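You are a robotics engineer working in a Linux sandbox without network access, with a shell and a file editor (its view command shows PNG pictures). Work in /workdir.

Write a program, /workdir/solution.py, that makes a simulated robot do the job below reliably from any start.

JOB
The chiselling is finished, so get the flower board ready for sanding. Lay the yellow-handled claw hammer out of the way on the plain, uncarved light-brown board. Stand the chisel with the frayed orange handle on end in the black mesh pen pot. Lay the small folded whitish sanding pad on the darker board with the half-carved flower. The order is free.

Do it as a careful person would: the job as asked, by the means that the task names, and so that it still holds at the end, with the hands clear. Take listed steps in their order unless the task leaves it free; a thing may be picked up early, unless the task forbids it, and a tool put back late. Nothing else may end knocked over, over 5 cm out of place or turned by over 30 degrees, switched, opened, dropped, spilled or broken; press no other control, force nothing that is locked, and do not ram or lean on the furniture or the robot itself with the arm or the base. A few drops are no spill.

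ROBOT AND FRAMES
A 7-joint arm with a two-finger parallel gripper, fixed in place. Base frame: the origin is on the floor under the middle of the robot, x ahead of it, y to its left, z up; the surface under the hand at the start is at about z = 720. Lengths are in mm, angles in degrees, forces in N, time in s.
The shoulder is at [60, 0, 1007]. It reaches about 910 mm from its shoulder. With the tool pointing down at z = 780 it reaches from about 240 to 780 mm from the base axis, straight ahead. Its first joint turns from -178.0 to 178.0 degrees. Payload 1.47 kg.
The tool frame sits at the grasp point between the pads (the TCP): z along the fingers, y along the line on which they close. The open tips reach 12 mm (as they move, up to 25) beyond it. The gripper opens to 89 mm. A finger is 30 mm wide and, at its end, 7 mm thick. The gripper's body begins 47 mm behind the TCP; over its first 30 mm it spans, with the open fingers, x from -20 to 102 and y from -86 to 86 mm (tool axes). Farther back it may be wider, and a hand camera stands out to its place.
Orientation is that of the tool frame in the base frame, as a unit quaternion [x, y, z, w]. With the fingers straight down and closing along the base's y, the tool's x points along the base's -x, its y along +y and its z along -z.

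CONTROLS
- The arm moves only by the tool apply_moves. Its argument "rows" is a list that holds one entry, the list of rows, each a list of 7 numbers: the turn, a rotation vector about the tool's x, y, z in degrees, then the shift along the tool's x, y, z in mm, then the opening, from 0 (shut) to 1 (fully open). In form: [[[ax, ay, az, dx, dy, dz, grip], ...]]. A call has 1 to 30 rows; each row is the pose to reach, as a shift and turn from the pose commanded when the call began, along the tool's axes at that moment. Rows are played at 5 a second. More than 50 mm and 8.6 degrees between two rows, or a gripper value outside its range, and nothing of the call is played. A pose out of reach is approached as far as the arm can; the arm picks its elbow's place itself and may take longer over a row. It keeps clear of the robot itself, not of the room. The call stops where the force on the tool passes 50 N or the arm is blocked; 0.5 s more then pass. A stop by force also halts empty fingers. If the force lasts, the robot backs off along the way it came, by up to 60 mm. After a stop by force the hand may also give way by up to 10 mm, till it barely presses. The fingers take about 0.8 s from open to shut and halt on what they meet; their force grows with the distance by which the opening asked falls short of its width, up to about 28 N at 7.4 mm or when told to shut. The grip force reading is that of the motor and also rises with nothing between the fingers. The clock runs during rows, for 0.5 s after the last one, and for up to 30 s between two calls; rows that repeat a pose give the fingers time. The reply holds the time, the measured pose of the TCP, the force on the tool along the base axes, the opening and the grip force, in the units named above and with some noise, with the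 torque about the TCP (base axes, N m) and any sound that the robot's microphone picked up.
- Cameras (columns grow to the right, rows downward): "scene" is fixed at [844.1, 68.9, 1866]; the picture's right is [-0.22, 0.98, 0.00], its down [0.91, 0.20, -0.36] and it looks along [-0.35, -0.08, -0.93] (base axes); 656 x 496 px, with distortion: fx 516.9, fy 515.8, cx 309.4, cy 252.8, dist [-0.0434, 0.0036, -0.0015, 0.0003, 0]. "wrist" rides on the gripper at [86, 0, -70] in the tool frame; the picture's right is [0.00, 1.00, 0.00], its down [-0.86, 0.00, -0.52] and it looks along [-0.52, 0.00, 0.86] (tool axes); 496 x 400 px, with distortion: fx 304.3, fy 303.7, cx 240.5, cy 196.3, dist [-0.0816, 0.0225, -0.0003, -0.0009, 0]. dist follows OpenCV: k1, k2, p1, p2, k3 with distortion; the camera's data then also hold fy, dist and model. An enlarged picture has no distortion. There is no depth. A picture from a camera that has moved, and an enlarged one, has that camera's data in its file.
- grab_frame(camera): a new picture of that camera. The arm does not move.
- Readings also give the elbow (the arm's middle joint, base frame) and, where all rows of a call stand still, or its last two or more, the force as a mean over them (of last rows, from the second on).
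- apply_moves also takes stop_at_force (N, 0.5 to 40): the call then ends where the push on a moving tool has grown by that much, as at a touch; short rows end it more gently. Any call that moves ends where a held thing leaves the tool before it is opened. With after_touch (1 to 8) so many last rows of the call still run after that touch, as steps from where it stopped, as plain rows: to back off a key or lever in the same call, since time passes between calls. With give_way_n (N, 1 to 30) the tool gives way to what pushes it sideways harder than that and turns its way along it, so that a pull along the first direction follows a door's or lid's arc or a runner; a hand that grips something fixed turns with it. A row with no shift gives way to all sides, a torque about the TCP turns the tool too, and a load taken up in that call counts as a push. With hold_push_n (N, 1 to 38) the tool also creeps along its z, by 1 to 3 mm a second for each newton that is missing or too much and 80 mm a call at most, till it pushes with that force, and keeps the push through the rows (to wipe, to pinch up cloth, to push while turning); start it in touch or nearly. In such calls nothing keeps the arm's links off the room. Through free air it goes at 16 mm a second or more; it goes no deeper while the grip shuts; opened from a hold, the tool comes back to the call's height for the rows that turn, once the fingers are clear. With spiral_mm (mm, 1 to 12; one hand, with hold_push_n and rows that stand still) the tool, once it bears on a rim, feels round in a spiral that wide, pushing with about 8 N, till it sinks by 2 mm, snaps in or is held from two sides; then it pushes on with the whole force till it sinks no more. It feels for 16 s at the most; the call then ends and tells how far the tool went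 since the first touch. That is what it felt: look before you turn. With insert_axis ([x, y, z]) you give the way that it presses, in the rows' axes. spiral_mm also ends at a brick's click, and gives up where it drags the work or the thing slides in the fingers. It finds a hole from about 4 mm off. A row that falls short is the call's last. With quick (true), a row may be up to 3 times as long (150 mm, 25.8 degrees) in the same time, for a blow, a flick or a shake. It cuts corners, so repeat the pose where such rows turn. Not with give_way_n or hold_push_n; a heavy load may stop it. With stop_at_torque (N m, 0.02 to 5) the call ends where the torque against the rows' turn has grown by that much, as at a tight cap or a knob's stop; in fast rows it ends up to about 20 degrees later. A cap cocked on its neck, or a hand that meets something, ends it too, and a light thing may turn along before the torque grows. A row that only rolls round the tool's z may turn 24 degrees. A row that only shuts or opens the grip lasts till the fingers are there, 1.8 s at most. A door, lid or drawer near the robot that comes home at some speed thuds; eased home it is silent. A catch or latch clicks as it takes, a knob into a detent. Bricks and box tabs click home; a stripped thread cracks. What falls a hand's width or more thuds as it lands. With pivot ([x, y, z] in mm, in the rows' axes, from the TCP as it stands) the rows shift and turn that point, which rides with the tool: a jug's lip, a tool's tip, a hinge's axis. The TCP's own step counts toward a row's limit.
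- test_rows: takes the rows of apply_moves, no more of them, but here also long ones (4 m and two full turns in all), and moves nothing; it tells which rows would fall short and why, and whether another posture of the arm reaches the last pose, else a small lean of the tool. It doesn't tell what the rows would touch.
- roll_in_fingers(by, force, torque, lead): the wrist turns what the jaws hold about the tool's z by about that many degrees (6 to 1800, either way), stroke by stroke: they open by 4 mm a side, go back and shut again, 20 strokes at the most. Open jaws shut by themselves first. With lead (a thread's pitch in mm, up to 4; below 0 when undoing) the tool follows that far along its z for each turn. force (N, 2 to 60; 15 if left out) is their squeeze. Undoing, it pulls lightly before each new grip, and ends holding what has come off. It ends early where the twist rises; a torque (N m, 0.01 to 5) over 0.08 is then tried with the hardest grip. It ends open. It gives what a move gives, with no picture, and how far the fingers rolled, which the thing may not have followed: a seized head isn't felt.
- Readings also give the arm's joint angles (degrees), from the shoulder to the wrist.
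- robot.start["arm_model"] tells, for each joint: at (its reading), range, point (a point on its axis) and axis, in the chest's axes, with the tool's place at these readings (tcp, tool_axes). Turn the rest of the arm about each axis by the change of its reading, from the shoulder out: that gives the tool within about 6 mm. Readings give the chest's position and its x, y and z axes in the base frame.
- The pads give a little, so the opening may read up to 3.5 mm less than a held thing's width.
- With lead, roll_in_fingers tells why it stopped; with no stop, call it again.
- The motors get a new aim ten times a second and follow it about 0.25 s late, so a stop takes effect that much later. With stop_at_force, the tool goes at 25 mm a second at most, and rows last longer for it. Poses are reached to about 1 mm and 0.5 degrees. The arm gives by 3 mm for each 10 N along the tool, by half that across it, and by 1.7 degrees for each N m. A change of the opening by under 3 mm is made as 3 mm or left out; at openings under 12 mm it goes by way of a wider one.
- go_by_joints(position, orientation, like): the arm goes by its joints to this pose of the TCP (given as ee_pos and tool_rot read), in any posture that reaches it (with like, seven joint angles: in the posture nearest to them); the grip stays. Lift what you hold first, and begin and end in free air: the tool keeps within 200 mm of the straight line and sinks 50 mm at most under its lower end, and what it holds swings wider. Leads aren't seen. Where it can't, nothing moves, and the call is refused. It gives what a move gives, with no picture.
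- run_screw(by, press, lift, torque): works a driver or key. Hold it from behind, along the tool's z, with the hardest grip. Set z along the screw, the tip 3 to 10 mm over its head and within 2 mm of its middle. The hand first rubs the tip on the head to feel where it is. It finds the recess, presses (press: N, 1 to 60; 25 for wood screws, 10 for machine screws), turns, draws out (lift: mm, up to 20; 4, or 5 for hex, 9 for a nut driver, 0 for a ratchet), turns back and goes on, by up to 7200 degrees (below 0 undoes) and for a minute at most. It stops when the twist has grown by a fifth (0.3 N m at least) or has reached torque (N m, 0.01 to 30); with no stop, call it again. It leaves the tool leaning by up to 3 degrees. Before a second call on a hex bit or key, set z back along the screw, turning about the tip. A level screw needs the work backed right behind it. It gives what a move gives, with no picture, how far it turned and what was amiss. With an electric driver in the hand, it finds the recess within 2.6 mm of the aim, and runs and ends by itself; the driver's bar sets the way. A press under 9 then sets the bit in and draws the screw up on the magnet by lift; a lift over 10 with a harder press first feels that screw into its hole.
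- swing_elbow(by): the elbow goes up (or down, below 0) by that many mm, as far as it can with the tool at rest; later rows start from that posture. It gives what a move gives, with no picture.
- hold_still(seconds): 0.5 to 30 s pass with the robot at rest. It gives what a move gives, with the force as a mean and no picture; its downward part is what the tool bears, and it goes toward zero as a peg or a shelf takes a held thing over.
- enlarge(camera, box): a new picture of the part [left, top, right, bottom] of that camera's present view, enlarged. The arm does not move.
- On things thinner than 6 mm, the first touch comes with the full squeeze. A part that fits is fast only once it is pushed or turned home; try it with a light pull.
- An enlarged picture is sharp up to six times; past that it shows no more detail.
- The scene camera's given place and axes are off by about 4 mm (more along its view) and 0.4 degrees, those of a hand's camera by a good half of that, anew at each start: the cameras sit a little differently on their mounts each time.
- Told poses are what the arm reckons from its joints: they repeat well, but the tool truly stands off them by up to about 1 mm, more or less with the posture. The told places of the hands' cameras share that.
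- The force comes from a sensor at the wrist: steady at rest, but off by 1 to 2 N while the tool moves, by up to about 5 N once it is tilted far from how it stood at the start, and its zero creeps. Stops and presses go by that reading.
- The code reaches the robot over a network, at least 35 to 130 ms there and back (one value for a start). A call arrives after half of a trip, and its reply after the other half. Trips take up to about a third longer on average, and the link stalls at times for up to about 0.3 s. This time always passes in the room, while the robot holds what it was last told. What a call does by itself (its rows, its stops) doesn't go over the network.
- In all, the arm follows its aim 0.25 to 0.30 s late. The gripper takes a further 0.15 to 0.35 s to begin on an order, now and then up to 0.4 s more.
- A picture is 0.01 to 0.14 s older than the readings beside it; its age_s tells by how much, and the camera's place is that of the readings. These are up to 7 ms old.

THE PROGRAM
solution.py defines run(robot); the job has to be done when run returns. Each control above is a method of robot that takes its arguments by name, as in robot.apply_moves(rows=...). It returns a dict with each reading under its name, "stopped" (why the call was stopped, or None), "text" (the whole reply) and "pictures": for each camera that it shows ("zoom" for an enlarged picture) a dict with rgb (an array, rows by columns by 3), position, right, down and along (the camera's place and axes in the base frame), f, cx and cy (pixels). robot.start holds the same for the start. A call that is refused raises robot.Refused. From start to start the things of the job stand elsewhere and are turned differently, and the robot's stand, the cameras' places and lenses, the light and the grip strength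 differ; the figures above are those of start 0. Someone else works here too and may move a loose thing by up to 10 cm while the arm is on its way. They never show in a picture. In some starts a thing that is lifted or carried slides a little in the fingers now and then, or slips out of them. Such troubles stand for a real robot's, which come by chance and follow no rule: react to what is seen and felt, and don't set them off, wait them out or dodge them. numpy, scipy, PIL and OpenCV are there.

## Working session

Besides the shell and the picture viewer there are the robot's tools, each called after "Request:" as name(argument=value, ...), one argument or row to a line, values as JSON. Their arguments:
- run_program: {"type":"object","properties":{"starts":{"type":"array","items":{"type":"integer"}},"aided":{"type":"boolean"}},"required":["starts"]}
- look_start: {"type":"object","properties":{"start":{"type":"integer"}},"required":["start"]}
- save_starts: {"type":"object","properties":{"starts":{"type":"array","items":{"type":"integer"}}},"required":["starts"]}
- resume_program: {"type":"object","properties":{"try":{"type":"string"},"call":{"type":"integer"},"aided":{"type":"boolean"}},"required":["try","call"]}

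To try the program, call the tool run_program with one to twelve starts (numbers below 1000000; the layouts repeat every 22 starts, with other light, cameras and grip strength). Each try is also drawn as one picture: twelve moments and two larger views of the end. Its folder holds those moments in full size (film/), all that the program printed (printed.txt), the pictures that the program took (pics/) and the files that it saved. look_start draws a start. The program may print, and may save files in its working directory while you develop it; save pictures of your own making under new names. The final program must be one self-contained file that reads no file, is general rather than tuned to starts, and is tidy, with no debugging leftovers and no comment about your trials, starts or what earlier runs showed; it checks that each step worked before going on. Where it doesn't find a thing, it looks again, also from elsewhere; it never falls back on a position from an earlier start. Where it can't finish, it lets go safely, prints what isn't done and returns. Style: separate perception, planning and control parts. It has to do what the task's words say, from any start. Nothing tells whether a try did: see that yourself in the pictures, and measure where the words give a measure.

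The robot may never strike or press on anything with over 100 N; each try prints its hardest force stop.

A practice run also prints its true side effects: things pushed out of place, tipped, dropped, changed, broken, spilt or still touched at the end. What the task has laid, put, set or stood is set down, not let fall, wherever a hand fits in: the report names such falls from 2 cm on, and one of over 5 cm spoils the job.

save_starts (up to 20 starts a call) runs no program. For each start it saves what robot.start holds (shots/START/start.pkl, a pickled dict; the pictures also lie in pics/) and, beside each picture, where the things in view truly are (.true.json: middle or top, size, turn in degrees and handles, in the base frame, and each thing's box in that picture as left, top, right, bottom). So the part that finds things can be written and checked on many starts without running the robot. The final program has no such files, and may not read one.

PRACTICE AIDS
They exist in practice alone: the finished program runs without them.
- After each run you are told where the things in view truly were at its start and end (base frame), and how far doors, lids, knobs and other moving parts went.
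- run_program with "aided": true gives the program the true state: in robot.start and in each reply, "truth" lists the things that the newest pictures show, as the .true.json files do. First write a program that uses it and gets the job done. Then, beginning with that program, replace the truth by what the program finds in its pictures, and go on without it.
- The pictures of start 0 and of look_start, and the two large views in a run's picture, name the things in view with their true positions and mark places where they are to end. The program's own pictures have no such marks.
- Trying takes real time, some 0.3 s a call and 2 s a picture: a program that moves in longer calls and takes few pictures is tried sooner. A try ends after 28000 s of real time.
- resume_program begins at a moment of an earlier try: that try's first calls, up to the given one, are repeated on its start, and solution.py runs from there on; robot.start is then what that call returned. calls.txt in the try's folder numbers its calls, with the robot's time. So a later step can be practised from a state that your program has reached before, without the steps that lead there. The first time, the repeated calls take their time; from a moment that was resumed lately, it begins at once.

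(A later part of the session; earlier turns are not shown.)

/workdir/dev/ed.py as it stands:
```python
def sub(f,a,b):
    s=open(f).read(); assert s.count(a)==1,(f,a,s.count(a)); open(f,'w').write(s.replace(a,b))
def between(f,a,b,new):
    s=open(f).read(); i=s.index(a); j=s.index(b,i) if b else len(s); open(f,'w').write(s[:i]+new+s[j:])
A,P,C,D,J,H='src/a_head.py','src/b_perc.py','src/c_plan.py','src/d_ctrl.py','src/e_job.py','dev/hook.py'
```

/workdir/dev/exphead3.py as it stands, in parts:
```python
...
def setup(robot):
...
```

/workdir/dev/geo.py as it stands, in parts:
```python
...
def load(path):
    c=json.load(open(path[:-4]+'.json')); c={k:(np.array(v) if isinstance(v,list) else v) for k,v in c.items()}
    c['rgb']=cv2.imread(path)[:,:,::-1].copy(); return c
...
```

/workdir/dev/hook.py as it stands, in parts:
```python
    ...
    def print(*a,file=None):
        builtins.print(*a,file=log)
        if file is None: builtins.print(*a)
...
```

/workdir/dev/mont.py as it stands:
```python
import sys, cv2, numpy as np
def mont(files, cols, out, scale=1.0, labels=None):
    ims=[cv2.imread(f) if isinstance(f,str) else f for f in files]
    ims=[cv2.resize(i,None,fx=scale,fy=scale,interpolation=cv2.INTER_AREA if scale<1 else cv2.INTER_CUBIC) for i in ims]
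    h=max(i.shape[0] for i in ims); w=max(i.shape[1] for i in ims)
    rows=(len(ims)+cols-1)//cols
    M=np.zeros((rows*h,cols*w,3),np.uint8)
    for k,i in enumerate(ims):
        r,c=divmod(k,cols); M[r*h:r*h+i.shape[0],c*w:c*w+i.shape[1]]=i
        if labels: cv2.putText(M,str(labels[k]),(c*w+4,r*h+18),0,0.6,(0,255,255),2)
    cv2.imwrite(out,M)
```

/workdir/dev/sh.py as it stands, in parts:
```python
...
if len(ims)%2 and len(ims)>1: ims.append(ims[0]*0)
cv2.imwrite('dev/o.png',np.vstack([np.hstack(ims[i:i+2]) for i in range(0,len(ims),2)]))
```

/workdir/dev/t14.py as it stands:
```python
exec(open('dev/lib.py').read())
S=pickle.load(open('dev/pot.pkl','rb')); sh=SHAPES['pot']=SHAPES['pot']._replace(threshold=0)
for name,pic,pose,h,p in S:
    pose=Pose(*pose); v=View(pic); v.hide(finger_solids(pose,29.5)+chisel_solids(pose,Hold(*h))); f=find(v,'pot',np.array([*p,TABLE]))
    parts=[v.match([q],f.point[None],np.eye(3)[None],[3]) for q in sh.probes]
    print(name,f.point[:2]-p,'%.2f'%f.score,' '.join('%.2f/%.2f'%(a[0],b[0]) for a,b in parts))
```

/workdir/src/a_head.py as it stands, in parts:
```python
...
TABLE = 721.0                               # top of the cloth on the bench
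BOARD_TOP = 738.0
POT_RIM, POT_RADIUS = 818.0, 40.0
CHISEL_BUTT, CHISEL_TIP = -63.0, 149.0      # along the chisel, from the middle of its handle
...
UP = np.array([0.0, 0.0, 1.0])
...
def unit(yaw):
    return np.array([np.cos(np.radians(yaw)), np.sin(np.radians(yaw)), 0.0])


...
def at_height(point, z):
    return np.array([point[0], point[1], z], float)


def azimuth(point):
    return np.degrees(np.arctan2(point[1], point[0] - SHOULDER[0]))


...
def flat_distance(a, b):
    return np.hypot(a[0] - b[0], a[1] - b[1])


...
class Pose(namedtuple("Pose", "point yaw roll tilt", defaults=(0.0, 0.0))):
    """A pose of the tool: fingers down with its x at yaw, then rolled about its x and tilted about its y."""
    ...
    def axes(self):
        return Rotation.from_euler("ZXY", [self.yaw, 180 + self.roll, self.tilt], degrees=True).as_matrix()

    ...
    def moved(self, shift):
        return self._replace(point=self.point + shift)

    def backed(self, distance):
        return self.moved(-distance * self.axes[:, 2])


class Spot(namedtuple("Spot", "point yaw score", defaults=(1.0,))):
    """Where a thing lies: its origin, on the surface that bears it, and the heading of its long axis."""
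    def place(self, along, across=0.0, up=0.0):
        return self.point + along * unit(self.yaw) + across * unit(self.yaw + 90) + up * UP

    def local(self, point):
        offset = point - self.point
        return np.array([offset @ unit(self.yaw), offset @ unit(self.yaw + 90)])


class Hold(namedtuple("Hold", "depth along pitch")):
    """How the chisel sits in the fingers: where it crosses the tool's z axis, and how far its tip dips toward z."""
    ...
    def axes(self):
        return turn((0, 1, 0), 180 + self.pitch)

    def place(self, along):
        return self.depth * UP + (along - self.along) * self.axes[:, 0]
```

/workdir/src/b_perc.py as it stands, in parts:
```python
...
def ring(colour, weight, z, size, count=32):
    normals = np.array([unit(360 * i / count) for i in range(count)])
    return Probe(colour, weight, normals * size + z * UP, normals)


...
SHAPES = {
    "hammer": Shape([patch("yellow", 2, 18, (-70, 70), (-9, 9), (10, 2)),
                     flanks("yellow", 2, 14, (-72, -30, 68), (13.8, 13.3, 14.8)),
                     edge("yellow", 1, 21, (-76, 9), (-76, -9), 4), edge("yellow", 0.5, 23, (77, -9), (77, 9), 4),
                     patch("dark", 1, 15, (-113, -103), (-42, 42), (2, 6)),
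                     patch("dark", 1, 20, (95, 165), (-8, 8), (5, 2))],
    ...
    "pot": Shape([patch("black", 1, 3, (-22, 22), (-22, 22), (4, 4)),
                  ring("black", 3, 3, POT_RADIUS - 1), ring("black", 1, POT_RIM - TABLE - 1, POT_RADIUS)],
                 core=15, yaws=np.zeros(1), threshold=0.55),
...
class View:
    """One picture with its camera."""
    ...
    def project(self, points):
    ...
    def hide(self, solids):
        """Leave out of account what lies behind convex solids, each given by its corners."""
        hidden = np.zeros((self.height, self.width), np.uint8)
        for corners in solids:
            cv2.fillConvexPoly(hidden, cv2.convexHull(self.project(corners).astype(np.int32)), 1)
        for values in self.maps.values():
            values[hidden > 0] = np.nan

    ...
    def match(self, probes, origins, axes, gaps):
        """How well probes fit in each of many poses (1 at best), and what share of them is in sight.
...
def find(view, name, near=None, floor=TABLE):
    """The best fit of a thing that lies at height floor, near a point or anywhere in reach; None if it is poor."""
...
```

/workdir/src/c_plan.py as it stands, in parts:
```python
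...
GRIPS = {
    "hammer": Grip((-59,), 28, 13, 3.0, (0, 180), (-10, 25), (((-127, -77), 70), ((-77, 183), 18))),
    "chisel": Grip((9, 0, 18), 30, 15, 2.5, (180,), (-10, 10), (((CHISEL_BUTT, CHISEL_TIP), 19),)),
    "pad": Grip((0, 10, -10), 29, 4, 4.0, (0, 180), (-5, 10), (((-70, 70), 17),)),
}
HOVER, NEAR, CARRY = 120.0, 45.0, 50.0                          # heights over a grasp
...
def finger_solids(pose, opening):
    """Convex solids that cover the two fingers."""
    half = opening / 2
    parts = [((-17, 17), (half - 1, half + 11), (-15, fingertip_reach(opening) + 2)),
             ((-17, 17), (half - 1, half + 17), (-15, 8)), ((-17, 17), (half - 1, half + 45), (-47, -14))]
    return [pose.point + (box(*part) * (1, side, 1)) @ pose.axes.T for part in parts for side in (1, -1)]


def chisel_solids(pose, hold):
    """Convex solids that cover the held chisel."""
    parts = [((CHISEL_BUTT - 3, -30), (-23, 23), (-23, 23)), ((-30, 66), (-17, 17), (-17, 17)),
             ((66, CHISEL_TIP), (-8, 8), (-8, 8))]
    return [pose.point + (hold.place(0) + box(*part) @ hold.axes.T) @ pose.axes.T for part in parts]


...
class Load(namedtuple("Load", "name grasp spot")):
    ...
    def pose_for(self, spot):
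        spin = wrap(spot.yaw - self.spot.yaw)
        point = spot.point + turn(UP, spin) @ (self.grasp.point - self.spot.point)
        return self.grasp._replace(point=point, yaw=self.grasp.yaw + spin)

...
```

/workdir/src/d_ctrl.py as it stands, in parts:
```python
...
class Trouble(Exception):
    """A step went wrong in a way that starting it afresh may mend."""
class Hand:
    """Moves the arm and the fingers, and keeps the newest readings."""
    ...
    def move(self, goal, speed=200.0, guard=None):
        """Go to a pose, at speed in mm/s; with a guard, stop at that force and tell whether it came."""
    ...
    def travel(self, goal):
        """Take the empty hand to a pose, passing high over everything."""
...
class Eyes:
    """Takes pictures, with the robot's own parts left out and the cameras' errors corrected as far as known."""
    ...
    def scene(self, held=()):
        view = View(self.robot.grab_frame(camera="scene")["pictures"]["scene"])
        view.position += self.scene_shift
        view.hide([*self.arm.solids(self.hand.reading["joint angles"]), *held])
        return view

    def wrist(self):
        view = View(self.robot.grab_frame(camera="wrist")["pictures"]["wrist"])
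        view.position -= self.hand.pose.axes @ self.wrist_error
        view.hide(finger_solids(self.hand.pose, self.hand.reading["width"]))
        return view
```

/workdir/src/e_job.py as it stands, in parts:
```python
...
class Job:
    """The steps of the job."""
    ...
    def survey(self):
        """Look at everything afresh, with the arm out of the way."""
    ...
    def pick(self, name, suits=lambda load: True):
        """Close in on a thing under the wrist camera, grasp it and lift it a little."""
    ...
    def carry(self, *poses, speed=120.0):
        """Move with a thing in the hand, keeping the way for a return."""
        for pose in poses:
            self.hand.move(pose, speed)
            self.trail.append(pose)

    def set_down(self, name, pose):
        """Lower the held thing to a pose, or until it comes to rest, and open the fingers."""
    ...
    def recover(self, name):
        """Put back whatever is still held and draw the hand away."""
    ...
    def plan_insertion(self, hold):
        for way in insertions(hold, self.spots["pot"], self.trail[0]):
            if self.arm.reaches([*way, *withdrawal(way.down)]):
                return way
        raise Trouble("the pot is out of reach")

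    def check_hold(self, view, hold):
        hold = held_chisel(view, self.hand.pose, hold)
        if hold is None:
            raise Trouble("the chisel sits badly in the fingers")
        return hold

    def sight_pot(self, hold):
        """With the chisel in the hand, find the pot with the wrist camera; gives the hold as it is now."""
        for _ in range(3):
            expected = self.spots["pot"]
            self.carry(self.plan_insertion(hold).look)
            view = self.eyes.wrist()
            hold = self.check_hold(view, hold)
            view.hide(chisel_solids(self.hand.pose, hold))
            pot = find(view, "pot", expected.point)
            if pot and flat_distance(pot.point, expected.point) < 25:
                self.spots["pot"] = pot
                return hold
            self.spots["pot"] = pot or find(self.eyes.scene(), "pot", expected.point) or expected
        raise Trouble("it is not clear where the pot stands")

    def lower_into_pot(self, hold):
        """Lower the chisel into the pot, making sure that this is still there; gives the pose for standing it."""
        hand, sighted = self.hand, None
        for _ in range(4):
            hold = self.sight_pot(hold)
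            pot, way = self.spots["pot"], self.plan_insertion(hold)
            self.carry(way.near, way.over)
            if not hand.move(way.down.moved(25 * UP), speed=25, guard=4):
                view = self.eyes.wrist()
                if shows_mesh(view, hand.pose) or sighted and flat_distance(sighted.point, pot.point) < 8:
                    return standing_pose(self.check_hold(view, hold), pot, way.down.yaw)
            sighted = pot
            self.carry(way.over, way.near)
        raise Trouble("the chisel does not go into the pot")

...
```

```bash
cd /workdir; cat > dev/e4.py <<'E'
exec(open('dev/ed.py').read())
between(C,'def chisel_solids','def outline','''def chisel_solids(pose, hold):
    """Convex solids that cover the held chisel."""
    circle = np.array([unit(angle)[[2, 0, 1]] for angle in range(0, 360, 30)])
    parts = [np.vstack([size * circle + (along, 0, 0) for along in ends])
             for ends, size in (((CHISEL_BUTT, -40), 20), ((-40, 66), 17), ((66, CHISEL_TIP), 8))]
    return [pose.point + (hold.place(0) + part @ hold.axes.T) @ pose.axes.T for part in parts]


''')
E
python3 dev/e4.py; python3 dev/t14.py; cat > dev/t15.py <<'E'
exec(open('dev/lib.py').read())
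S=pickle.load(open('dev/pot.pkl','rb')); ims=[]
for name,pic,pose,h,p in [S[i] for i in (3,8,10,12,16,22)]:
    pose=Pose(*pose); v=View(pic); v.hide(finger_solids(pose,29.5)+chisel_solids(pose,Hold(*h)))
    rgb=pic['rgb'].copy(); rgb[np.isnan(v.maps['black'])]//=2
    im=cv2.resize(rgb,None,fx=3,fy=3,interpolation=cv2.INTER_CUBIC)
    for q in SHAPES['pot'].probes[1:]:
        for u in v.project(np.array([*p,TABLE])+q.points): cv2.circle(im,tuple(int(x) for x in u*3+1),2,(0,255,0),-1)
    im=im[180:660,40:540].copy(); cv2.putText(im,name,(5,20),0,0.6,(255,255,255),2); ims.append(im)
cv2.imwrite('dev/o.png',np.vstack([np.hstack(ims[:3]),np.hstack(ims[3:])])[:,:,::-1])
E
python3 dev/t15.py
```

```text
018_start0 34 [-3.7  2.7] 0.78 1.00/1.00 0.78/1.00 0.54/1.00
018_start0 75 [-2.8  2.7] 0.72 1.00/1.00 0.73/1.00 0.40/1.00
018_start2 33 [-0.7  1.9] 0.79 1.00/1.00 0.80/1.00 0.55/1.00
025_start3 34 [-5.2  0.8] 0.78 1.00/1.00 0.82/1.00 0.46/1.00
025_start4 87 [-2.9  0.4] 0.80 1.00/1.00 0.85/1.00 0.45/1.00
025_start4 94 [-2.   0.8] 0.79 1.00/1.00 0.83/1.00 0.47/1.00
025_start5 34 [-2.9  1.6] 0.78 1.00/1.00 0.81/1.00 0.48/1.00
025_start6 35 [-3.7  0.6] 0.81 1.00/1.00 0.84/1.00 0.54/1.00
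026_start51 34 [-3.1  2.1] 0.81 1.00/1.00 0.84/1.00 0.51/1.00
026_start52 34 [-4.2  0.6] 0.75 1.00/1.00 0.74/1.00 0.55/1.00
026_start53 35 [-2.9  0.2] 0.75 1.00/1.00 0.74/1.00 0.53/1.00
026_start54 34 [-5.2  2.7] 0.80 1.00/1.00 0.83/1.00 0.50/1.00
027_start55 34 [-3.3  3.2] 0.76 1.00/1.00 0.81/1.00 0.36/1.00
027_start55 37 [-3.3  3.1] 0.75 1.00/1.00 0.80/1.00 0.36/1.00
027_start55 40 [-3.1  3.4] 0.75 1.00/1.00 0.80/1.00 0.37/1.00
027_start55 67 [-3.1  3.1] 0.75 1.00/1.00 0.78/1.00 0.42/1.00
027_start56 50 [-2.4  2.5] 0.75 1.00/1.00 0.77/0.78 0.44/1.00
027_start56 53 [-2.6  3.1] 0.76 1.00/1.00 0.81/0.75 0.39/1.00
027_start56 56 [-2.6  3.2] 0.75 1.00/1.00 0.80/0.75 0.39/1.00
027_start56 83 [-2.6  3.1] 0.74 1.00/1.00 0.76/0.78 0.41/1.00
027_start57 34 [-2.4  3.1] 0.81 1.00/1.00 0.86/1.00 0.46/1.00
027_start58 35 [-3.5  1.9] 0.81 1.00/1.00 0.83/1.00 0.55/1.00
027_start59 34 [-2.4  0.2] 0.79 1.00/1.00 0.85/1.00 0.38/1.00
027_start60 34 [-4.2  1.8] 0.75 1.00/1.00 0.73/1.00 0.54/1.00
```

View /workdir/dev/o.png

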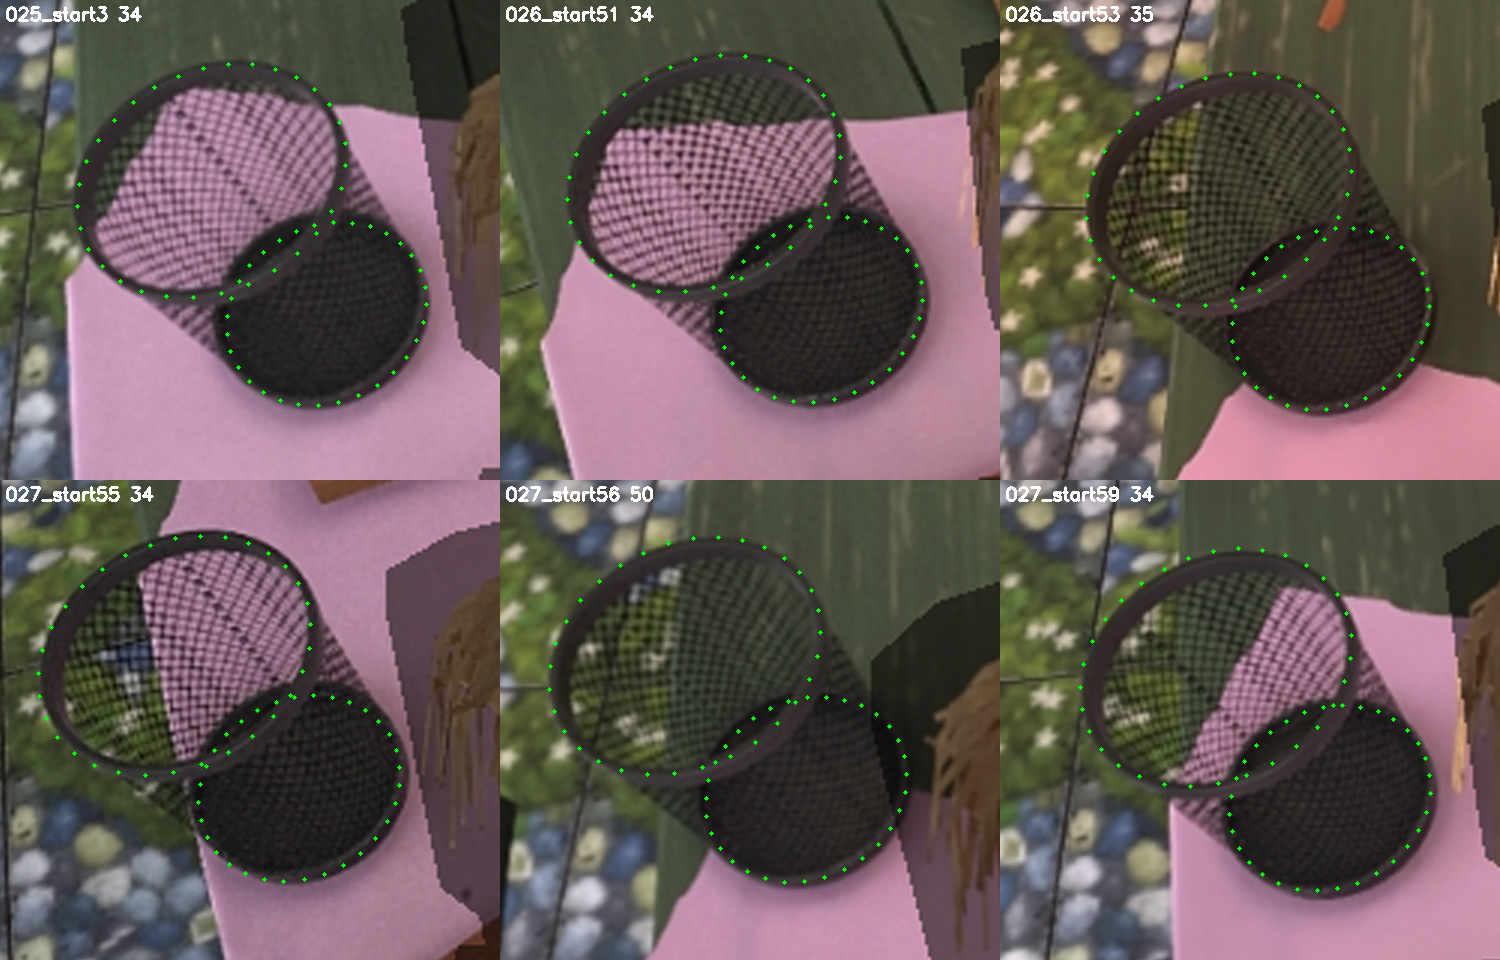

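```bash
cd /workdir; cat > dev/t16.py <<'E'
exec(open('dev/lib.py').read())
S=pickle.load(open('dev/pot.pkl','rb')); V=[]
for name,pic,pose,h,p in S:
    pose=Pose(*pose); v=View(pic); v.hide(finger_solids(pose,29.5)+chisel_solids(pose,Hold(*h))); V.append((v,np.array([*p,TABLE]),pose))
V=[V[i] for i in (0,2,3,4,6,7,8,9,10,11,12,16,20,21,22,23)]
for z,r,wr,zr,rr in [(3,39,1,96,40),(5,41,1,96,40),(6,41,1,96,40),(6,42,1,96,40),(7,41,1,96,40),(6,41,2,96,40),(6,41,2,94,41),(6,41,1,94,41),(6,41,0.01,94,41),(8,41,1,94,41)]:
    SHAPES['pot']=SHAPES['pot']._replace(threshold=0,probes=[SHAPES['pot'].probes[0],ring('black',3,z,r),ring('black',wr,zr,rr)])
    E=[]
    for v,p,pose in V:
        f=find(v,'pot',p); E.append([*Spot(p,azimuth(p)+90).local(f.point),100*f.score])
    print(z,r,wr,zr,rr,np.mean(E,0),np.std(E,0),np.min(E,0))
E
python3 dev/t16.py
```

```text
3 39 1 96 40 [ 3.7 -0.3 78.2] [1.  1.  2.3] [ 1.7 -2.2 74.6]
5 41 1 96 40 [-0.4 -0.7 86.2] [1.  0.9 2.4] [-2.2 -2.7 82.3]
6 41 1 96 40 [-0.9 -0.7 86.7] [1.  0.9 2.4] [-2.6 -2.7 82.4]
6 42 1 96 40 [-0.4 -0.8 87.8] [1.  1.  1.6] [-1.9 -2.8 84.4]
7 41 1 96 40 [-1.4 -0.8 87.2] [1.  0.9 2.2] [-3.1 -2.6 83.3]
6 41 2 96 40 [-0.9 -0.8 82.5] [1.  0.9 2.5] [-2.5 -2.7 78.3]
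6 41 2 94 41 [-0.3 -0.8 83.6] [1.5 0.9 2.2] [-1.8 -2.8 79. ]
6 41 1 94 41 [-0.7 -0.7 87.3] [1.  0.9 2.2] [-2.5 -2.6 83.1]
6 41 0.01 94 41 [-0.6 -0.6 92.9] [1.3 1.  2.3] [-2.6 -3.4 89. ]
8 41 1 94 41 [-0.7 -0.6 85.9] [2.2 0.9 3. ] [-3.7 -2.3 79.4]
```

```bash
cd /workdir; cat > dev/e5.py <<'E'
exec(open('dev/ed.py').read())
sub(P,'ring("black", 3, 3, POT_RADIUS - 1)','ring("black", 3, 5.5, POT_RADIUS + 1.5)')
between(J,'    def sight_pot','    def lower_into_pot','''    def sight_pot(self, hold):
        """With the chisel in the hand, find the pot again, from close by if possible; gives the hold as it is now."""
        for _ in range(3):
            expected = self.spots["pot"]
            self.carry(self.plan_insertion(hold).look)
            view = self.eyes.wrist()
            hold = self.check_hold(view, hold)
            view.hide(chisel_solids(self.hand.pose, hold))
            pot = find(view, "pot", expected.point) or find(self.eyes.scene(), "pot", expected.point)
            self.spots["pot"] = pot or expected
            if pot and flat_distance(pot.point, expected.point) < 25:
                return hold
        raise Trouble("it is not clear where the pot stands")

''')
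E
python3 dev/e5.py; cat > dev/pad.sh <<'E'
for r in "$@"; do echo == $r; sed -E 's/np.float64//g; s/array//g; s/ +/ /g; s/ q \[[^]]*\]//; s/ T \[[^]]*\]//' $r/log.txt | awk '/find \(.pad/{p=$0} /^[0-9]+ /{ if (match($0,/ w (2[0-7])\./) && !inp) {print p; print prev; inp=1; c=0} if(inp&&c<3){print; c++} if (match($0,/ w [3-8][0-9]\./)) inp=0; if ($2=="apply") prev=$0}' | cut -c1-130; done
E
bash dev/pad.sh runs/026_start5[1-4] runs/027_start5[6-7] runs/027_start60; python3 dev/evalscene.py 0 8 16 26 30 36 | cut -c84-115
```

```text
== runs/026_start51
 find ('pad', (([679.8, 286.9, 721. ]), 142.0, 0.98))
9 apply 12 5 t 20.4 [526.0, 481.3, 748.3] o 56 0 -0 F [0.2, 0.1, -0.1] w 46.3 0.1 
10 apply 3 t 22.6 [526.4, 481.2, 748.7] o 56 0 -0 F [1.1, -0.7, 0.4] w 27.6 28.6 
11 apply 8 t 24.8 [526.1, 481.0, 798.1] o 56 0 -0 F [0.3, 0.1, -6.3] w 27.6 27.8 
12 grab_frame {'camera': 'scene'}
 find ('pad', (([687.8, 286.9, 721. ]), 141.9, 0.98))
58 apply 12 5 t 128.2 [687.2, 286.8, 750.4] o -38 -0 -0 F [0.1, -0.2, 0.1] w 46.8 0.1 
59 apply 3 t 130.9 [687.2, 286.5, 750.9] o -38 -0 -0 F [0.5, -0.9, 3.5] w 25.2 10.0 
60 apply 8 t 131.9 [687.3, 286.5, 766.9] o -38 -0 -0 F [-0.1, -0.3, 0.1] w 26.0 0.3 stopped in row 4: the held thing left the tool
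61 apply 1 t 132.9 [687.5, 286.6, 766.6] o -38 -0 -1 F [-0.2, 0.3, 0.2] w 37.9 0.0 
 find ('pad', (([686.4, 285.4, 721. ]), 141.8, 0.99))
72 apply 12 5 t 155.5 [686.4, 285.9, 749.4] o -38 -0 -0 F [-0.1, 0.0, 0.7] w 46.8 0.1 
73 apply 3 t 158.0 [686.5, 285.5, 749.6] o -38 -0 -0 F [0.2, -0.2, 2.5] w 27.6 4.3 
74 apply 8 t 160.2 [685.8, 285.5, 798.3] o -38 -0 -0 F [0.1, 0.0, 0.2] w 27.2 3.8 
75 grab_frame {'camera': 'scene'}
== runs/026_start52
 find ('pad', (([609.4, 289.9, 721. ]), 142.8, 0.99))
9 apply 12 5 t 21.1 [456.3, 481.4, 748.7] o 56 -0 -0 F [0.2, 0.0, 0.3] w 46.0 0.0 
10 apply 3 t 22.9 [455.9, 481.3, 748.7] o 56 -0 -0 F [-0.3, -0.3, 0.3] w 27.6 28.1 
11 apply 8 t 25.1 [456.3, 481.3, 798.2] o 56 -0 -0 F [-0.1, -0.1, -6.3] w 27.6 28.1 
12 grab_frame {'camera': 'scene'}
 find ('pad', (([617.6, 285.6, 721. ]), 141.8, 0.99))
58 apply 12 5 t 130.1 [618.0, 285.5, 749.6] o -38 -0 -0 F [-0.2, 0.1, -0.1] w 47.3 0.1 
59 apply 3 t 131.8 [618.3, 285.6, 750.3] o -38 -0 -0 F [0.0, 0.1, 0.7] w 27.6 3.3 
60 apply 8 t 134.0 [617.8, 286.0, 799.7] o -38 -0 -0 F [-0.2, -0.3, -0.5] w 27.3 3.4 
61 grab_frame {'camera': 'scene'}
== runs/026_start53
 find ('pad', (([646.6, 321.1, 721. ]), 142.9, 0.98))
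9 apply 12 5 t 23.0 [492.3, 516.2, 749.2] o 56 -0 0 F [0.4, 0.5, 0.0] w 46.2 0.0 
10 apply 3 t 24.8 [492.0, 516.4, 749.3] o 56 -0 0 F [-0.9, 1.1, -0.1] w 27.8 28.0 
11 apply 8 t 27.0 [493.1, 516.5, 798.4] o 56 -0 0 F [0.1, 0.2, -6.6] w 27.8 28.4 
12 grab_frame {'camera': 'scene'}
 find ('pad', (([654.2, 321. , 721. ]), 141.9, 0.98))
59 apply 12 5 t 135.2 [654.8, 321.0, 749.5] o -38 -1 0 F [0.4, 0.4, -0.3] w 46.6 0.0 
60 apply 3 t 137.0 [654.8, 321.1, 749.9] o -38 -1 0 F [0.5, 0.4, 0.4] w 26.6 3.2 
61 apply 8 t 139.1 [654.4, 321.2, 799.6] o -38 -1 0 F [0.2, 0.4, -0.8] w 26.6 3.9 
62 grab_frame {'camera': 'scene'}
== runs/026_start54
 find ('pad', (([692.3, 297.6, 721. ]), 142.0, 0.97))
9 apply 13 5 t 19.3 [526.6, 483.5, 747.9] o 56 0 0 F [0.2, -0.1, -0.1] w 46.4 0.1 
10 apply 3 t 21.1 [527.1, 483.1, 748.1] o 56 -0 0 F [1.3, -1.1, 0.1] w 27.6 23.4 
11 apply 8 t 23.4 [526.9, 483.9, 798.2] o 56 0 0 F [-0.1, -0.3, -6.5] w 27.6 24.3 
12 grab_frame {'camera': 'scene'}
 find ('pad', (([690.2, 287.8, 721. ]), 142.0, 0.98))
58 apply 12 5 t 123.4 [690.8, 287.4, 749.8] o -38 -0 -0 F [0.4, -0.1, 0.1] w 46.8 0.0 
59 apply 3 t 125.2 [690.8, 288.4, 750.3] o -38 0 0 F [0.2, -0.6, 1.3] w 26.8 4.2 
60 apply 8 t 127.6 [691.4, 288.2, 800.2] o -38 0 0 F [0.5, -0.3, -0.5] w 26.8 3.6 
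61 grab_frame {'camera': 'scene'}
== runs/027_start56
 find ('pad', (([ 590.1, -280.2, 721. ]), 97.2, 0.98))
9 apply 12 5 t 17.3 [613.7, -32.3, 748.9] o 12 -0 0 F [-0.1, 0.0, 0.1] w 46.0 0.0 
10 apply 3 t 19.2 [613.7, -31.8, 749.1] o 12 0 0 F [-0.5, 1.3, 0.5] w 27.6 20.5 
11 apply 8 t 21.4 [613.2, -32.2, 798.7] o 12 0 0 F [-0.2, 0.0, -6.2] w 27.6 20.9 
12 grab_frame {'camera': 'scene'}
 find ('pad', (([ 589.1, -283.7, 721. ]), 97.6, 0.98))
209 apply 12 5 t 388.0 [590.0, -283.9, 749.4] o -82 -0 -0 F [0.3, 0.0, 0.3] w 46.3 0.1 
210 apply 3 t 389.6 [590.0, -284.0, 749.8] o -82 -0 0 F [0.3, -0.3, 1.3] w 27.3 3.6 
211 apply 8 t 391.9 [589.3, -284.0, 799.3] o -82 -0 0 F [0.4, 0.1, 0.1] w 27.3 3.5 
212 grab_frame {'camera': 'scene'}
== runs/027_start57
 find ('pad', (([620.5, 286.8, 721. ]), 142.5, 0.96))
9 apply 12 5 t 19.9 [456.7, 483.6, 749.1] o 57 -0 0 F [0.0, 0.1, 0.3] w 45.8 0.1 
10 apply 3 t 21.7 [457.0, 483.3, 749.3] o 57 -0 0 F [0.8, -0.7, 0.7] w 27.6 27.5 
11 apply 8 t 23.9 [456.7, 483.0, 798.8] o 57 -0 0 F [0.0, 0.0, -6.3] w 27.6 27.9 
12 grab_frame {'camera': 'scene'}
 find ('pad', (([620.1, 287.6, 721. ]), 141.9, 1.0))
58 apply 12 5 t 124.3 [620.0, 287.9, 750.6] o -38 0 -0 F [-0.2, -0.2, 0.0] w 47.2 0.1 
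59 apply 3 t 126.1 [620.0, 287.7, 750.7] o -38 0 -0 F [-0.3, -0.4, 1.0] w 27.3 3.3 
60 apply 8 t 128.3 [620.3, 287.7, 800.1] o -38 0 -0 F [0.1, 0.1, -0.4] w 27.3 2.9 
61 grab_frame {'camera': 'scene'}
== runs/027_start60
 find ('pad', (([621.6, 355.4, 721. ]), 141.9, 0.95))
9 apply 12 5 t 18.9 [457.4, 553.7, 748.3] o 57 0 0 F [0.0, -0.1, 0.0] w 46.0 0.1 
10 apply 3 t 20.8 [457.3, 553.9, 748.6] o 57 0 0 F [-0.5, 0.3, 0.2] w 27.7 28.0 
11 apply 8 t 23.0 [456.8, 553.8, 798.1] o 57 -0 0 F [0.1, 0.0, -6.4] w 27.7 28.0 
12 grab_frame {'camera': 'scene'}
 find ('pad', (([619.7, 357.4, 721. ]), 142.0, 0.99))
58 apply 12 5 t 127.8 [619.3, 357.6, 750.0] o -38 -0 -0 F [0.2, -0.4, 0.1] w 47.5 0.1 
59 apply 3 t 129.5 [619.6, 357.6, 750.7] o -38 0 -0 F [-0.1, -0.7, 0.9] w 26.2 5.4 
60 apply 8 t 131.6 [619.8, 357.6, 800.1] o -38 0 -0 F [0.2, -0.3, -0.1] w 24.7 0.0 stopped in row 8: the held thing left the tool;
61 apply 1 t 132.8 [619.7, 357.6, 800.0] o -38 0 -0 F [0.1, -0.2, -0.1] w 36.9 0.0 
 find ('pad', (([625.1, 353.6, 721. ]), 137.0, 0.99))
72 apply 12 5 t 154.2 [624.9, 353.7, 749.9] o -43 -0 -0 F [0.4, -0.5, 0.0] w 46.7 0.1 
73 apply 3 t 156.3 [624.9, 353.7, 750.3] o -43 -0 -0 F [0.4, -0.9, 0.8] w 27.0 3.7 
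74 apply 8 t 158.5 [625.3, 353.8, 800.5] o -43 -0 0 F [0.3, -0.5, -0.2] w 27.0 3.0 
75 grab_frame {'camera': 'scene'}
pot    2   -8    0 0.90 | pla   
pot    3    0    0 0.87 | pla   
pot    0    2    0 0.83 | pla   
pot    3   -1    0 0.84 | pla   
pot   -6   12    0 0.83 | pla   
pot  -17    4    0 0.91 | pla  -
```

```bash
cd /workdir; cat dev/bx.sh; cat dev/exphead3.py; cat dev/x1.py; sed -n 50,60p runs/026_start51/calls.txt | cut -c1-120; ls dev
```

```text
cd /workdir; cat src/a_head.py src/b_perc.py src/c_plan.py src/d_ctrl.py src/e_job.py dev/exphead3.py $1 > solution.py

np.set_printoptions(precision=1,suppress=True,legacy='1.25')
def setup(robot):
    global hand, look, ref
    hand=Hand(robot,Arm(robot.start)); 
    if 'ee_pos' not in hand.reading or 'width' not in hand.reading: hand.wait(0.5)
    hand.opening=0; ref=hand.pose
    def look(tag,cam='wrist'):
        r=robot.grab_frame(camera=cam); T={t['name'][:4]:t for t in r['truth']}
        c,p=np.array(T['flat']['centre']),np.array(T['pen ']['centre']); ah,out=unit(ref.yaw),unit(ref.yaw-90); h=hand.pose.point
        f=lambda v:np.array([v@ah,v@out])
        print(tag,'t',hand.reading['time'],'w',hand.reading['width'],'chisel-pot(ahead,out)',f(c-p),'z',c[2],T['flat']['yaw'],T['flat']['tilt'],T['flat']['foot_top_z'],'pot',p,T['pen ']['yaw'],T['pen ']['tilt'],'tcp-pot',f(h-p),h[2],'F',hand.reading['ft_force'])
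        return r
def true_state(r):
    T={t['name'][:4]:t for t in r['truth']}; c=np.array(T['flat']['centre']); pot=Spot(at_height(T['pen ']['centre'],TABLE),0)
    P=hand.pose; lean=np.radians(90-T['flat']['tilt']); a=np.sin(lean)*unit(P.yaw)+np.cos(lean)*UP
    middle,tip=(P.axes.T@(c+d*a-P.point) for d in (43,-106))
    pitch=np.arctan2(tip[2]-middle[2],middle[0]-tip[0])
    return pot,Hold(middle[2]+middle[0]*np.tan(pitch),middle[0]/np.cos(pitch),np.degrees(pitch))
def down_pose(pot,hold,yaw,e,side,lean):
    d=Pose(pot.point+e*unit(yaw)+side*unit(yaw-90)+UP,yaw,0,90-hold.pitch-lean)
    return d.moved(-d.axes@hold.place(CHISEL_TIP))
def regrasp(r,yaw,hold0=Hold(13,9,3)):
    T={t['name'][:4]:t for t in r['truth']}; c=np.array(T['flat']['centre']); lean=90-T['flat']['tilt']
    d=Pose(c,yaw,0,90-hold0.pitch-lean); d=d.moved(-d.axes@hold0.place(43))
    hand.move(d,speed=40); hand.set_fingers(50,40,34,0,0); hand.wait(.5)
    pot,hold=true_state(look('regrasped'))
    hand.move(down_pose(pot,hold,yaw,10,0,6).moved(10*UP),speed=30)
def run(robot):
    setup(robot); yaw=ref.yaw
    J=Job.__new__(Job); J.arm=hand.arm; J.hand=hand; J.eyes=Eyes.__new__(Eyes); J.eyes.__dict__.update(robot=robot,arm=J.arm,hand=hand,scene_shift=np.zeros(3),wrist_error=np.array([1.1,2.1,.2]))
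    hand.move(hand.pose.moved(15*UP),speed=30)
    hand.move(Pose(hand.pose.point-20*unit(yaw-90),yaw,0,84),speed=30)
    pot,hold=true_state(look('up')); global LEAN; LEAN=-1.0
    J.spots={'pot':Spot(pot.point+8*unit(yaw)+7*unit(yaw-90),0)}
    J.rest_on_rim(standing_pose(hold,J.spots['pot'],yaw)); look('held')
    hand.let_go(33,36,36); hand.set_fingers(44, 52, 62, 75, 89); look('open')
    hand.move(hand.pose.moved(-24*UP),speed=25,guard=5); look('low')
    for i in range(5):
        hand.move(hand.pose.moved(-26*unit(yaw)),speed=50); look('back')
    print(standing_chisel([J.eyes.wrist()], J.spots["pot"]))
    hand.travel(PARKS[0]); v=J.eyes.scene(); look('park'); p=find(v,'pot'); print(p,standing_chisel([v],p),find(v,'chisel'))
50 112.3 s go_by_joints
51 112.3 s grab_frame
52 119.3 s go_by_joints
53 122.5 s apply_moves
54 122.5 s grab_frame
55 123.9 s apply_moves
56 124.0 s grab_frame
57 125.2 s apply_moves
58 128.2 s apply_moves
59 130.9 s apply_moves
60 131.9 s apply_moves
a.png
b.png
build.sh
bx.sh
calib.py
ch.sh
col.py
e1.py
e2.py
e3.py
e4.py
e5.py
ed.py
evalscene.py
exp1.py
exp_pad.py
exphead.py
exphead2.py
exphead3.py
geo.py
held.pkl
held2.pkl
heldset.py
hook.py
kin.py
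lg.sh
lib.py
m0.png
m12.png
m18.png
m6.png
mont.py
o.png
outl.py
ov.py
pad.sh
plancheck.py
pot.pkl
pots.py
potset.py
sh.py
show.sh
stats.py
t.py
t10.py
t11.py
t12.py
t13.py
t14.py
t15.py
t16.py
t2.py
t3.py
t4.py
t5.py
t6.py
t7.py
t8.py
t9.py
x1.py
```

```bash
cd /workdir; cat > dev/x2.py <<'E'
def run(robot):
    setup(robot); hand.opening=89
    J=Job.__new__(Job); J.arm=hand.arm; J.hand=hand; J.eyes=Eyes.__new__(Eyes); J.eyes.__dict__.update(robot=robot,arm=J.arm,hand=hand,scene_shift=np.zeros(3),wrist_error=np.array([3.1,.1,-3.3]))
    J.spots={}; J.chisel_stands=False; J.trail=[]; J.survey(); home=J.spots['pad']; out=[]
    co=Job.close_on
    def close_on(self,name,spot):
        try: co(self,name,spot)
        finally: r=hand.reading; out.append('[tip %.1f w %.1f f %.1f Fz %.1f]'%(r['ee_pos'][2]-24.9-spot.point[2],r['width'],r['grip_force'],r['ft_force'][2]))
    Job.close_on=close_on
    w=Eyes.wrist; n=[0]
    def wrist(self): n[0]+=1; return w(self)
    Eyes.wrist=wrist
    def put(load,spot):
        goal=load.pose_for(spot); J.carry(goal.moved(33*UP)); out.append('f %.1f'%hand.reading['grip_force']); n[0]=0; J.set_down('pad',goal); out.append('looks %d'%n[0]); hand.move(hand.pose.backed(NEAR),speed=50); J.spots['pad']=spot
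    hand.travel=lambda goal: hand.move(goal) if hand.pose.point[2]<1000 else Hand.travel(hand,goal)
    J.correct_scene_camera=lambda *a:None
    B=J.spots['flower board']; rng=np.random.default_rng(0)
    for c in (3,2,3.5,2.5,4,3,2,3.5,2.5,4,3,4.5):
        GRIPS['pad']=GRIPS['pad']._replace(clearance=c); out.clear()
        for dest in (Spot(at_height(B.point,BOARD_TOP)+np.r_[rng.uniform(-6,6,2),0],B.yaw),home):
            try: put(J.pick('pad'),dest)
            except Trouble as t: out.append(str(t)); J.recover('pad'); J.survey(); J.spots['pad']=J.spots['pad']
            out.append('|')
        print(c,*out)
E
bash dev/bx.sh dev/x2.py
```

```text
(no output)
```

Request:
resume_program(
  try="026_start51",
  call=50,
)

```text
start 51: the program crashed; ended at 315 s after 115 calls; force stops 0; side effects: sanding pad is still touched; picture: runs/028_start51/film.png
truly, at the start (base frame, mm): claw hammer middle [570.0, 557.0, 734.0], turned 147.0 degrees; practice blank middle [337.0, 669.0, 729.0], turned -135.0 degrees; flat chisel with the frayed handle middle [744.0, 213.0, 734.0], turned 145.0 degrees; pen pot middle [264.0, 380.0, 769.0], turned 117.0 degrees; folded sanding pad middle [677.0, 296.0, 724.0]; half-carved flower board middle [468.0, 194.0, 729.0], turned 138.0 degrees; wood chip middle [39.0, 541.0, 721.0], turned -60.0 degrees; wood chip middle [124.0, 612.0, 721.0], turned -116.0 degrees
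truly, at the end (base frame, mm): claw hammer middle [344.0, 686.0, 751.0], turned 135.0 degrees; practice blank middle [337.0, 669.0, 729.0], turned -135.0 degrees; flat chisel with the frayed handle middle [249.0, 382.0, 815.0], turned 146.0 degrees; pen pot middle [234.0, 395.0, 769.0], turned 115.0 degrees; folded sanding pad middle [721.0, 64.0, 925.0]; half-carved flower board middle [468.0, 194.0, 729.0], turned 138.0 degrees; pink table cover middle [613.0, 223.0, 699.0], its own corners [[1075.0, 293.0, 595.0], [600.0, 769.0, 720.0], [169.0, 321.0, 595.0], [635.0, -193.0, 560.0]], 76% lying open
3 [tip 3.5 w 27.2 f 4.5 Fz 1.6] f 3.8 looks 1 | [tip 3.4 w 27.6 f 4.8 Fz 2.5] f 4.9 looks 2 |
2 [tip 2.8 w 27.2 f 5.7 Fz 1.5] f 5.2 looks 1 | [tip 2.6 w 27.6 f 6.1 Fz 2.1] f 6.1 looks 6 |
Traceback (most recent call last):
  File "solution.py", line 1129, in run
    try: put(J.pick('pad'),dest)
             ~~~~~~^^^^^^^
  File "solution.py", line 882, in pick
    seen, view = self.look_at(name, spot)
                 ~~~~~~~~~~~~^^^^^^^^^^^^
  File "solution.py", line 852, in look_at
    raise Trouble(f"the {name} is no longer where it was")
<run_path>.Trouble: the pad is no longer where it was

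During handling of the above exception, another exception occurred:

Traceback (most recent call last):
  File "solution.py", line 1130, in run
    except Trouble as t: out.append(str(t)); J.recover('pad'); J.survey(); J.spots['pad']=J.spots['pad']
                                                                                          ~~~~~~~^^^^^^^
KeyError: 'pad'
```

```bash
cd /workdir; ls runs/028_start51/pics | grep png | tail -22 | tr '\n' ' '; python3 - <<'E'
import glob,cv2,numpy as np
fs=sorted(glob.glob('/workdir/runs/028_start51/pics/*wrist.png'))[-13:-1]
ims=[]
for f in fs:
    im=cv2.imread(f)[170:400,130:360]; im=cv2.resize(im,None,fx=1.6,fy=1.6,interpolation=cv2.INTER_CUBIC); cv2.putText(im,f[-13:-10],(5,20),0,0.6,(255,255,255),2); ims.append(im)
cv2.imwrite('/workdir/dev/o.png',np.vstack([np.hstack(ims[i:i+4]) for i in (0,4,8)]))
E
cat dev/exp_pad.py | head -40
```

```text
070_scene.png 074_wrist.png 076_wrist.png 089_wrist.png 092_wrist.png 094_wrist.png 106_wrist.png 112_wrist.png 115_wrist.png 117_wrist.png 129_wrist.png 133_wrist.png 135_wrist.png 147_wrist.png 152_wrist.png 157_wrist.png 163_wrist.png 169_wrist.png 175_wrist.png 182_wrist.png 200_scene.png 
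def run(robot):
    job = Job(robot); hand = job.hand
    job.locate("pad", "flower board", "pot")
    board = job.spots["flower board"]
    spot = job.spots["pad"]
    first = True
    def state(exp):
        r = robot.grab_frame(camera="wrist")
        t = [t for t in r["truth"] if t["name"].startswith("folded")][0]
        v = View(r["pictures"]["wrist"]); v.hide(finger_solids(hand.pose, hand.reading["width"]))
        s = find(v, "pad", exp.point, BOARD_TOP)
        return t["top_z"] > 750, s, f"top {t['top_z']:.0f} off {s and exp.local(s.point).round(0)} dy {s and round(wrap(s.yaw - exp.yaw))} sc {s and round(s.score, 2)}"
    for ask, clear, along, place in TRIALS:
        grip = GRIPS["pad"]._replace(clearance=clear)
        g = grasps(spot, grip, along, (8, 8))[0]
        hand.opening = 46
        if first:
            hand.travel(above(g, HOVER)); spot, _ = job.look_at("pad", spot)
            g = grasps(spot, grip, along, (8, 8))[0]
            hand.move(above(g, NEAR)); spot, _ = job.look_at("pad", spot)
            g = grasps(spot, grip, along, (8, 8))[0]
        hand.move(g.backed(15), 60); hand.move(g, 15, guard=5)
        hand.set_fingers(36, ask, ask)
        r = hand.reading; msg = f"{ask} {clear} {along} {place}: w {r['width']} f {r['grip_force']} Fz {r['ft_force'][2]}"
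        goal = carried(g, spot, Spot(at_height(board.point, BOARD_TOP), min((board.yaw, board.yaw + 180), key=lambda y: abs(wrap(y - spot.yaw)))))
        try:
            hand.move(g.moved((50 if first else 18) * UP), 40)
            hand.move(goal.moved(18 * UP) if not first else goal.moved(33 * UP), 100)
            msg += f" up f {hand.reading['grip_force']}"
            hand.move(goal.moved((place - clear) * UP), 15)
        except Trouble as e:
            msg += " LOST"
        exp = held_spot(goal, g, spot)
        hand.set_fingers(37, 51)
        hand.move(goal.backed(14), 30)
        stuck, s, m = state(exp); msg += " | " + m
        if stuck:
            msg += " STUCK"
            side = 1 if not s or (s.point - goal.point) @ goal.axes[:, 1] > 0 else -1
```

View /workdir/dev/o.png

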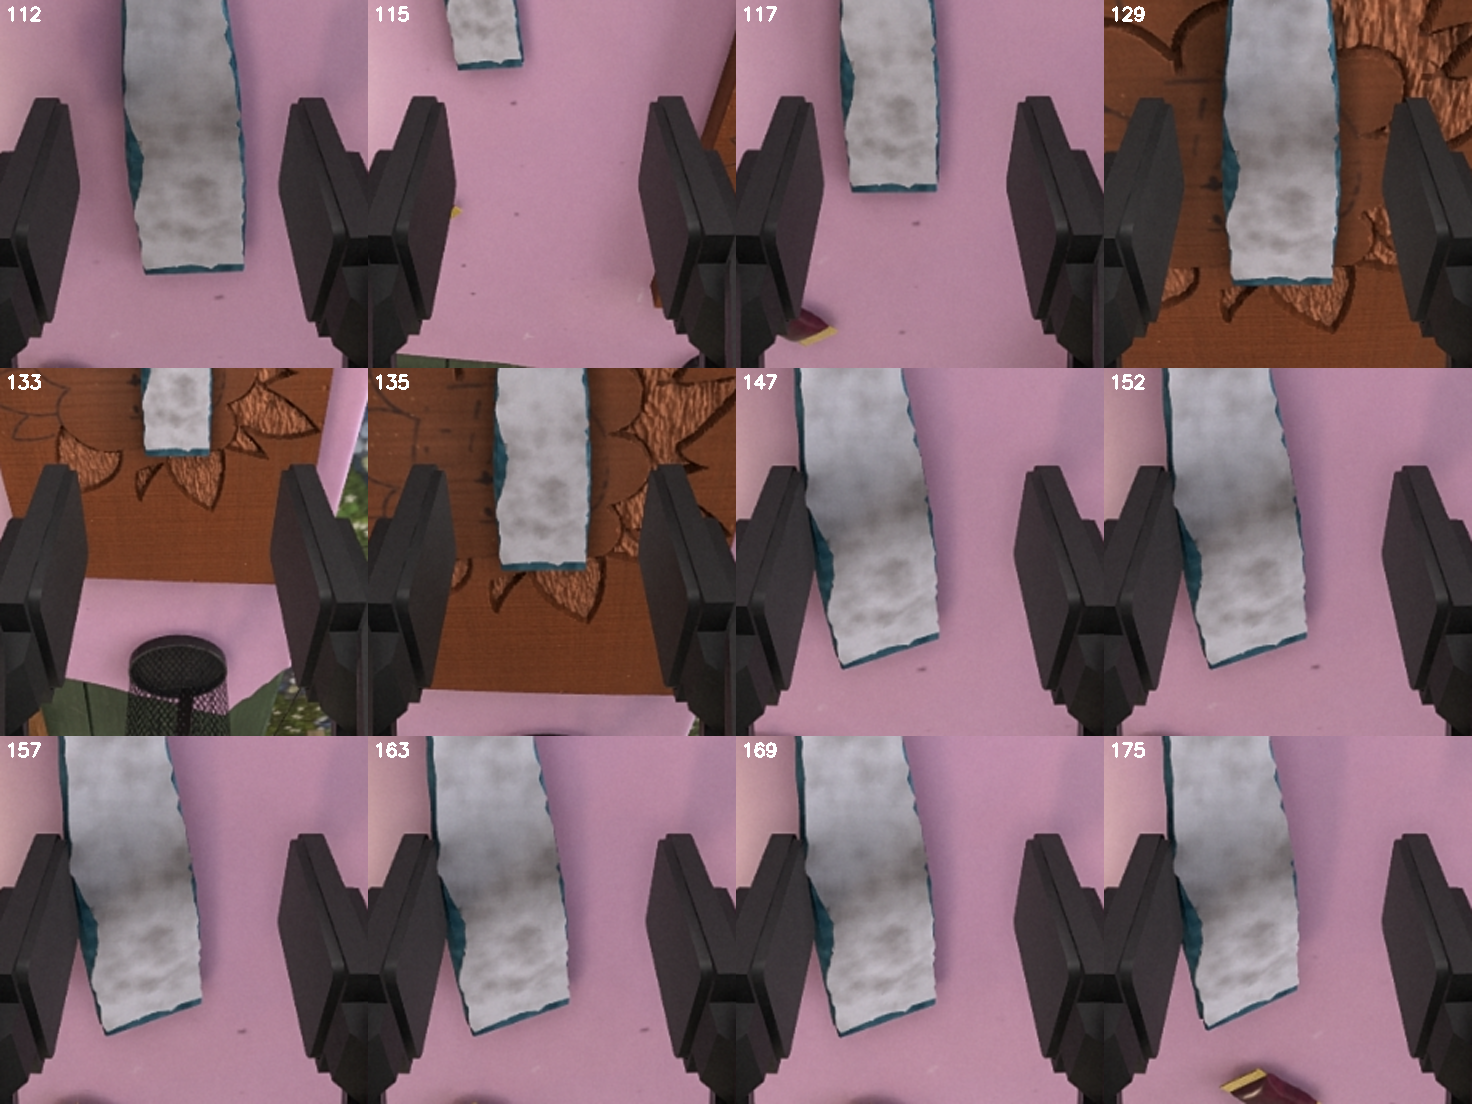

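```bash
cd /workdir; for d in runs/0*; do if grep -q "STUCK\| up f" $d/printed.txt 2>/dev/null; then echo == $d; cut -c1-150 $d/printed.txt | sed 's/np.float64//g' | head -24; fi; done; grep -n "grab_frame" runs/028_start51/calls.txt | tail -12 | tr '\n' ';'
```

```text
== runs/017_start0
26 2 0 2: w 27.3 f 3.9 Fz 1.1 up f 3.8 | top 747 off [ 2. -7.] dy -1 sc 0.98
26 0.8 0 0.8: w 27.5 f 3.9 Fz -0.1 up f 4.0 | top 747 off [1. 3.] dy -2 sc 1.0
26 2 0 2: w 27.3 f 4.7 Fz 1.5 up f 5.0 | top 747 off [-1.  3.] dy 1 sc 0.99
26 4 0 4: w 27.3 f 3.9 Fz 1.7 up f 3.8 | top 747 off [2. 3.] dy -2 sc 0.99
26 0.8 0 0.8: w 27.5 f 4.5 Fz 0.3 up f 4.1 | top 747 off [-0.  3.] dy 0 sc 1.0
26 2 0 2: w 27.3 f 4.1 Fz 2.2 up f 4.2 | top 747 off [2. 3.] dy 1 sc 1.0
26 4 0 4: w 27.3 f 4.0 Fz 0.8 up f 4.0 | top 747 off [-1.  3.] dy -1 sc 1.0
26 0.8 0 0.8: w 27.5 f 4.1 Fz -0.3 up f 4.4 | top 747 off [1. 4.] dy -1 sc 0.99
26 2 0 2: w 27.3 f 6.0 Fz 2.0 up f 5.3 | top 759 off [ -2. -12.] dy 2 sc 0.89 STUCK [wait top 759 off [ -2. -12.] dy 2 sc 0.89] z762.8 [wipe top 758 o
26 4 0 4: w 25.6 f 0.0 Fz -0.5 up f 0.4 | top 747 off None dy None sc None
26 0.8 0 0.8: w 27.9 f 6.0 Fz -0.8 up f 6.4 | top 747 off [ 7. -4.] dy 175 sc 0.86
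26 2 0 2: w 27.5 f 3.8 Fz 1.0 up f 3.3 | top 760 off [ 0. 15.] dy -9 sc 0.74 STUCK [wait top 760 off [ 0. 15.] dy -9 sc 0.72] z761.8 [wipe top 747 off
26 4 0 4: w 27.3 f 3.7 Fz 0.1 up f 4.4 | top 747 off [ 2. -7.] dy -2 sc 0.84
26 0.8 0 0.8: w 27.5 f 4.0 Fz -0.6 up f 4.2 | top 747 off [3. 3.] dy -1 sc 0.77
26 2 0 2: w 27.5 f 5.5 Fz 0.6 up f 5.4 | top 747 off [-3.  4.] dy 0 sc 0.8
26 4 0 4: w 27.3 f 4.3 Fz 0.0 up f 4.4 | top 747 off [0. 4.] dy -2 sc 0.84
26 0.8 0 0.8: w 27.5 f 3.8 Fz -0.4 up f 4.0 | top 747 off [4. 3.] dy -2 sc 0.77
26 2 0 2: w 27.5 f 4.7 Fz -0.8 up f 4.5 | top 747 off [ 1. 13.] dy -2 sc 0.75
26 4 0 4: w 26.9 f 6.1 Fz -0.6 up f 5.8 | top 747 off [-2.  3.] dy 0 sc 0.77
26 0.8 0 0.8: w 27.5 f 4.3 Fz 0.0 up f 4.4 | top 747 off [-0.  3.] dy 0 sc 0.86
26 2 0 2: w 27.5 f 4.8 Fz 0.1 up f 4.2 | top 763 off [ -1. -10.] dy 2 sc 0.72 STUCK [wait top 763 off [ -1. -10.] dy 2 sc 0.73] z761.4 [wipe top 747 o
26 4 0 4: w 27.5 f 4.3 Fz 0.0 up f 4.2 | top 747 off [-2.  3.] dy -1 sc 0.82
92:92 178.9 s grab_frame;102:102 199.6 s grab_frame;105:105 203.1 s grab_frame;107:107 204.7 s grab_frame;117:117 225.3 s grab_frame;122:122 231.1 s grab_frame;127:127 236.8 s grab_frame;132:132 242.5 s grab_frame;137:137 259.7 s grab_frame;142:142 276.8 s grab_frame;148:148 293.8 s grab_frame;165:165 315.3 s grab_frame;
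```

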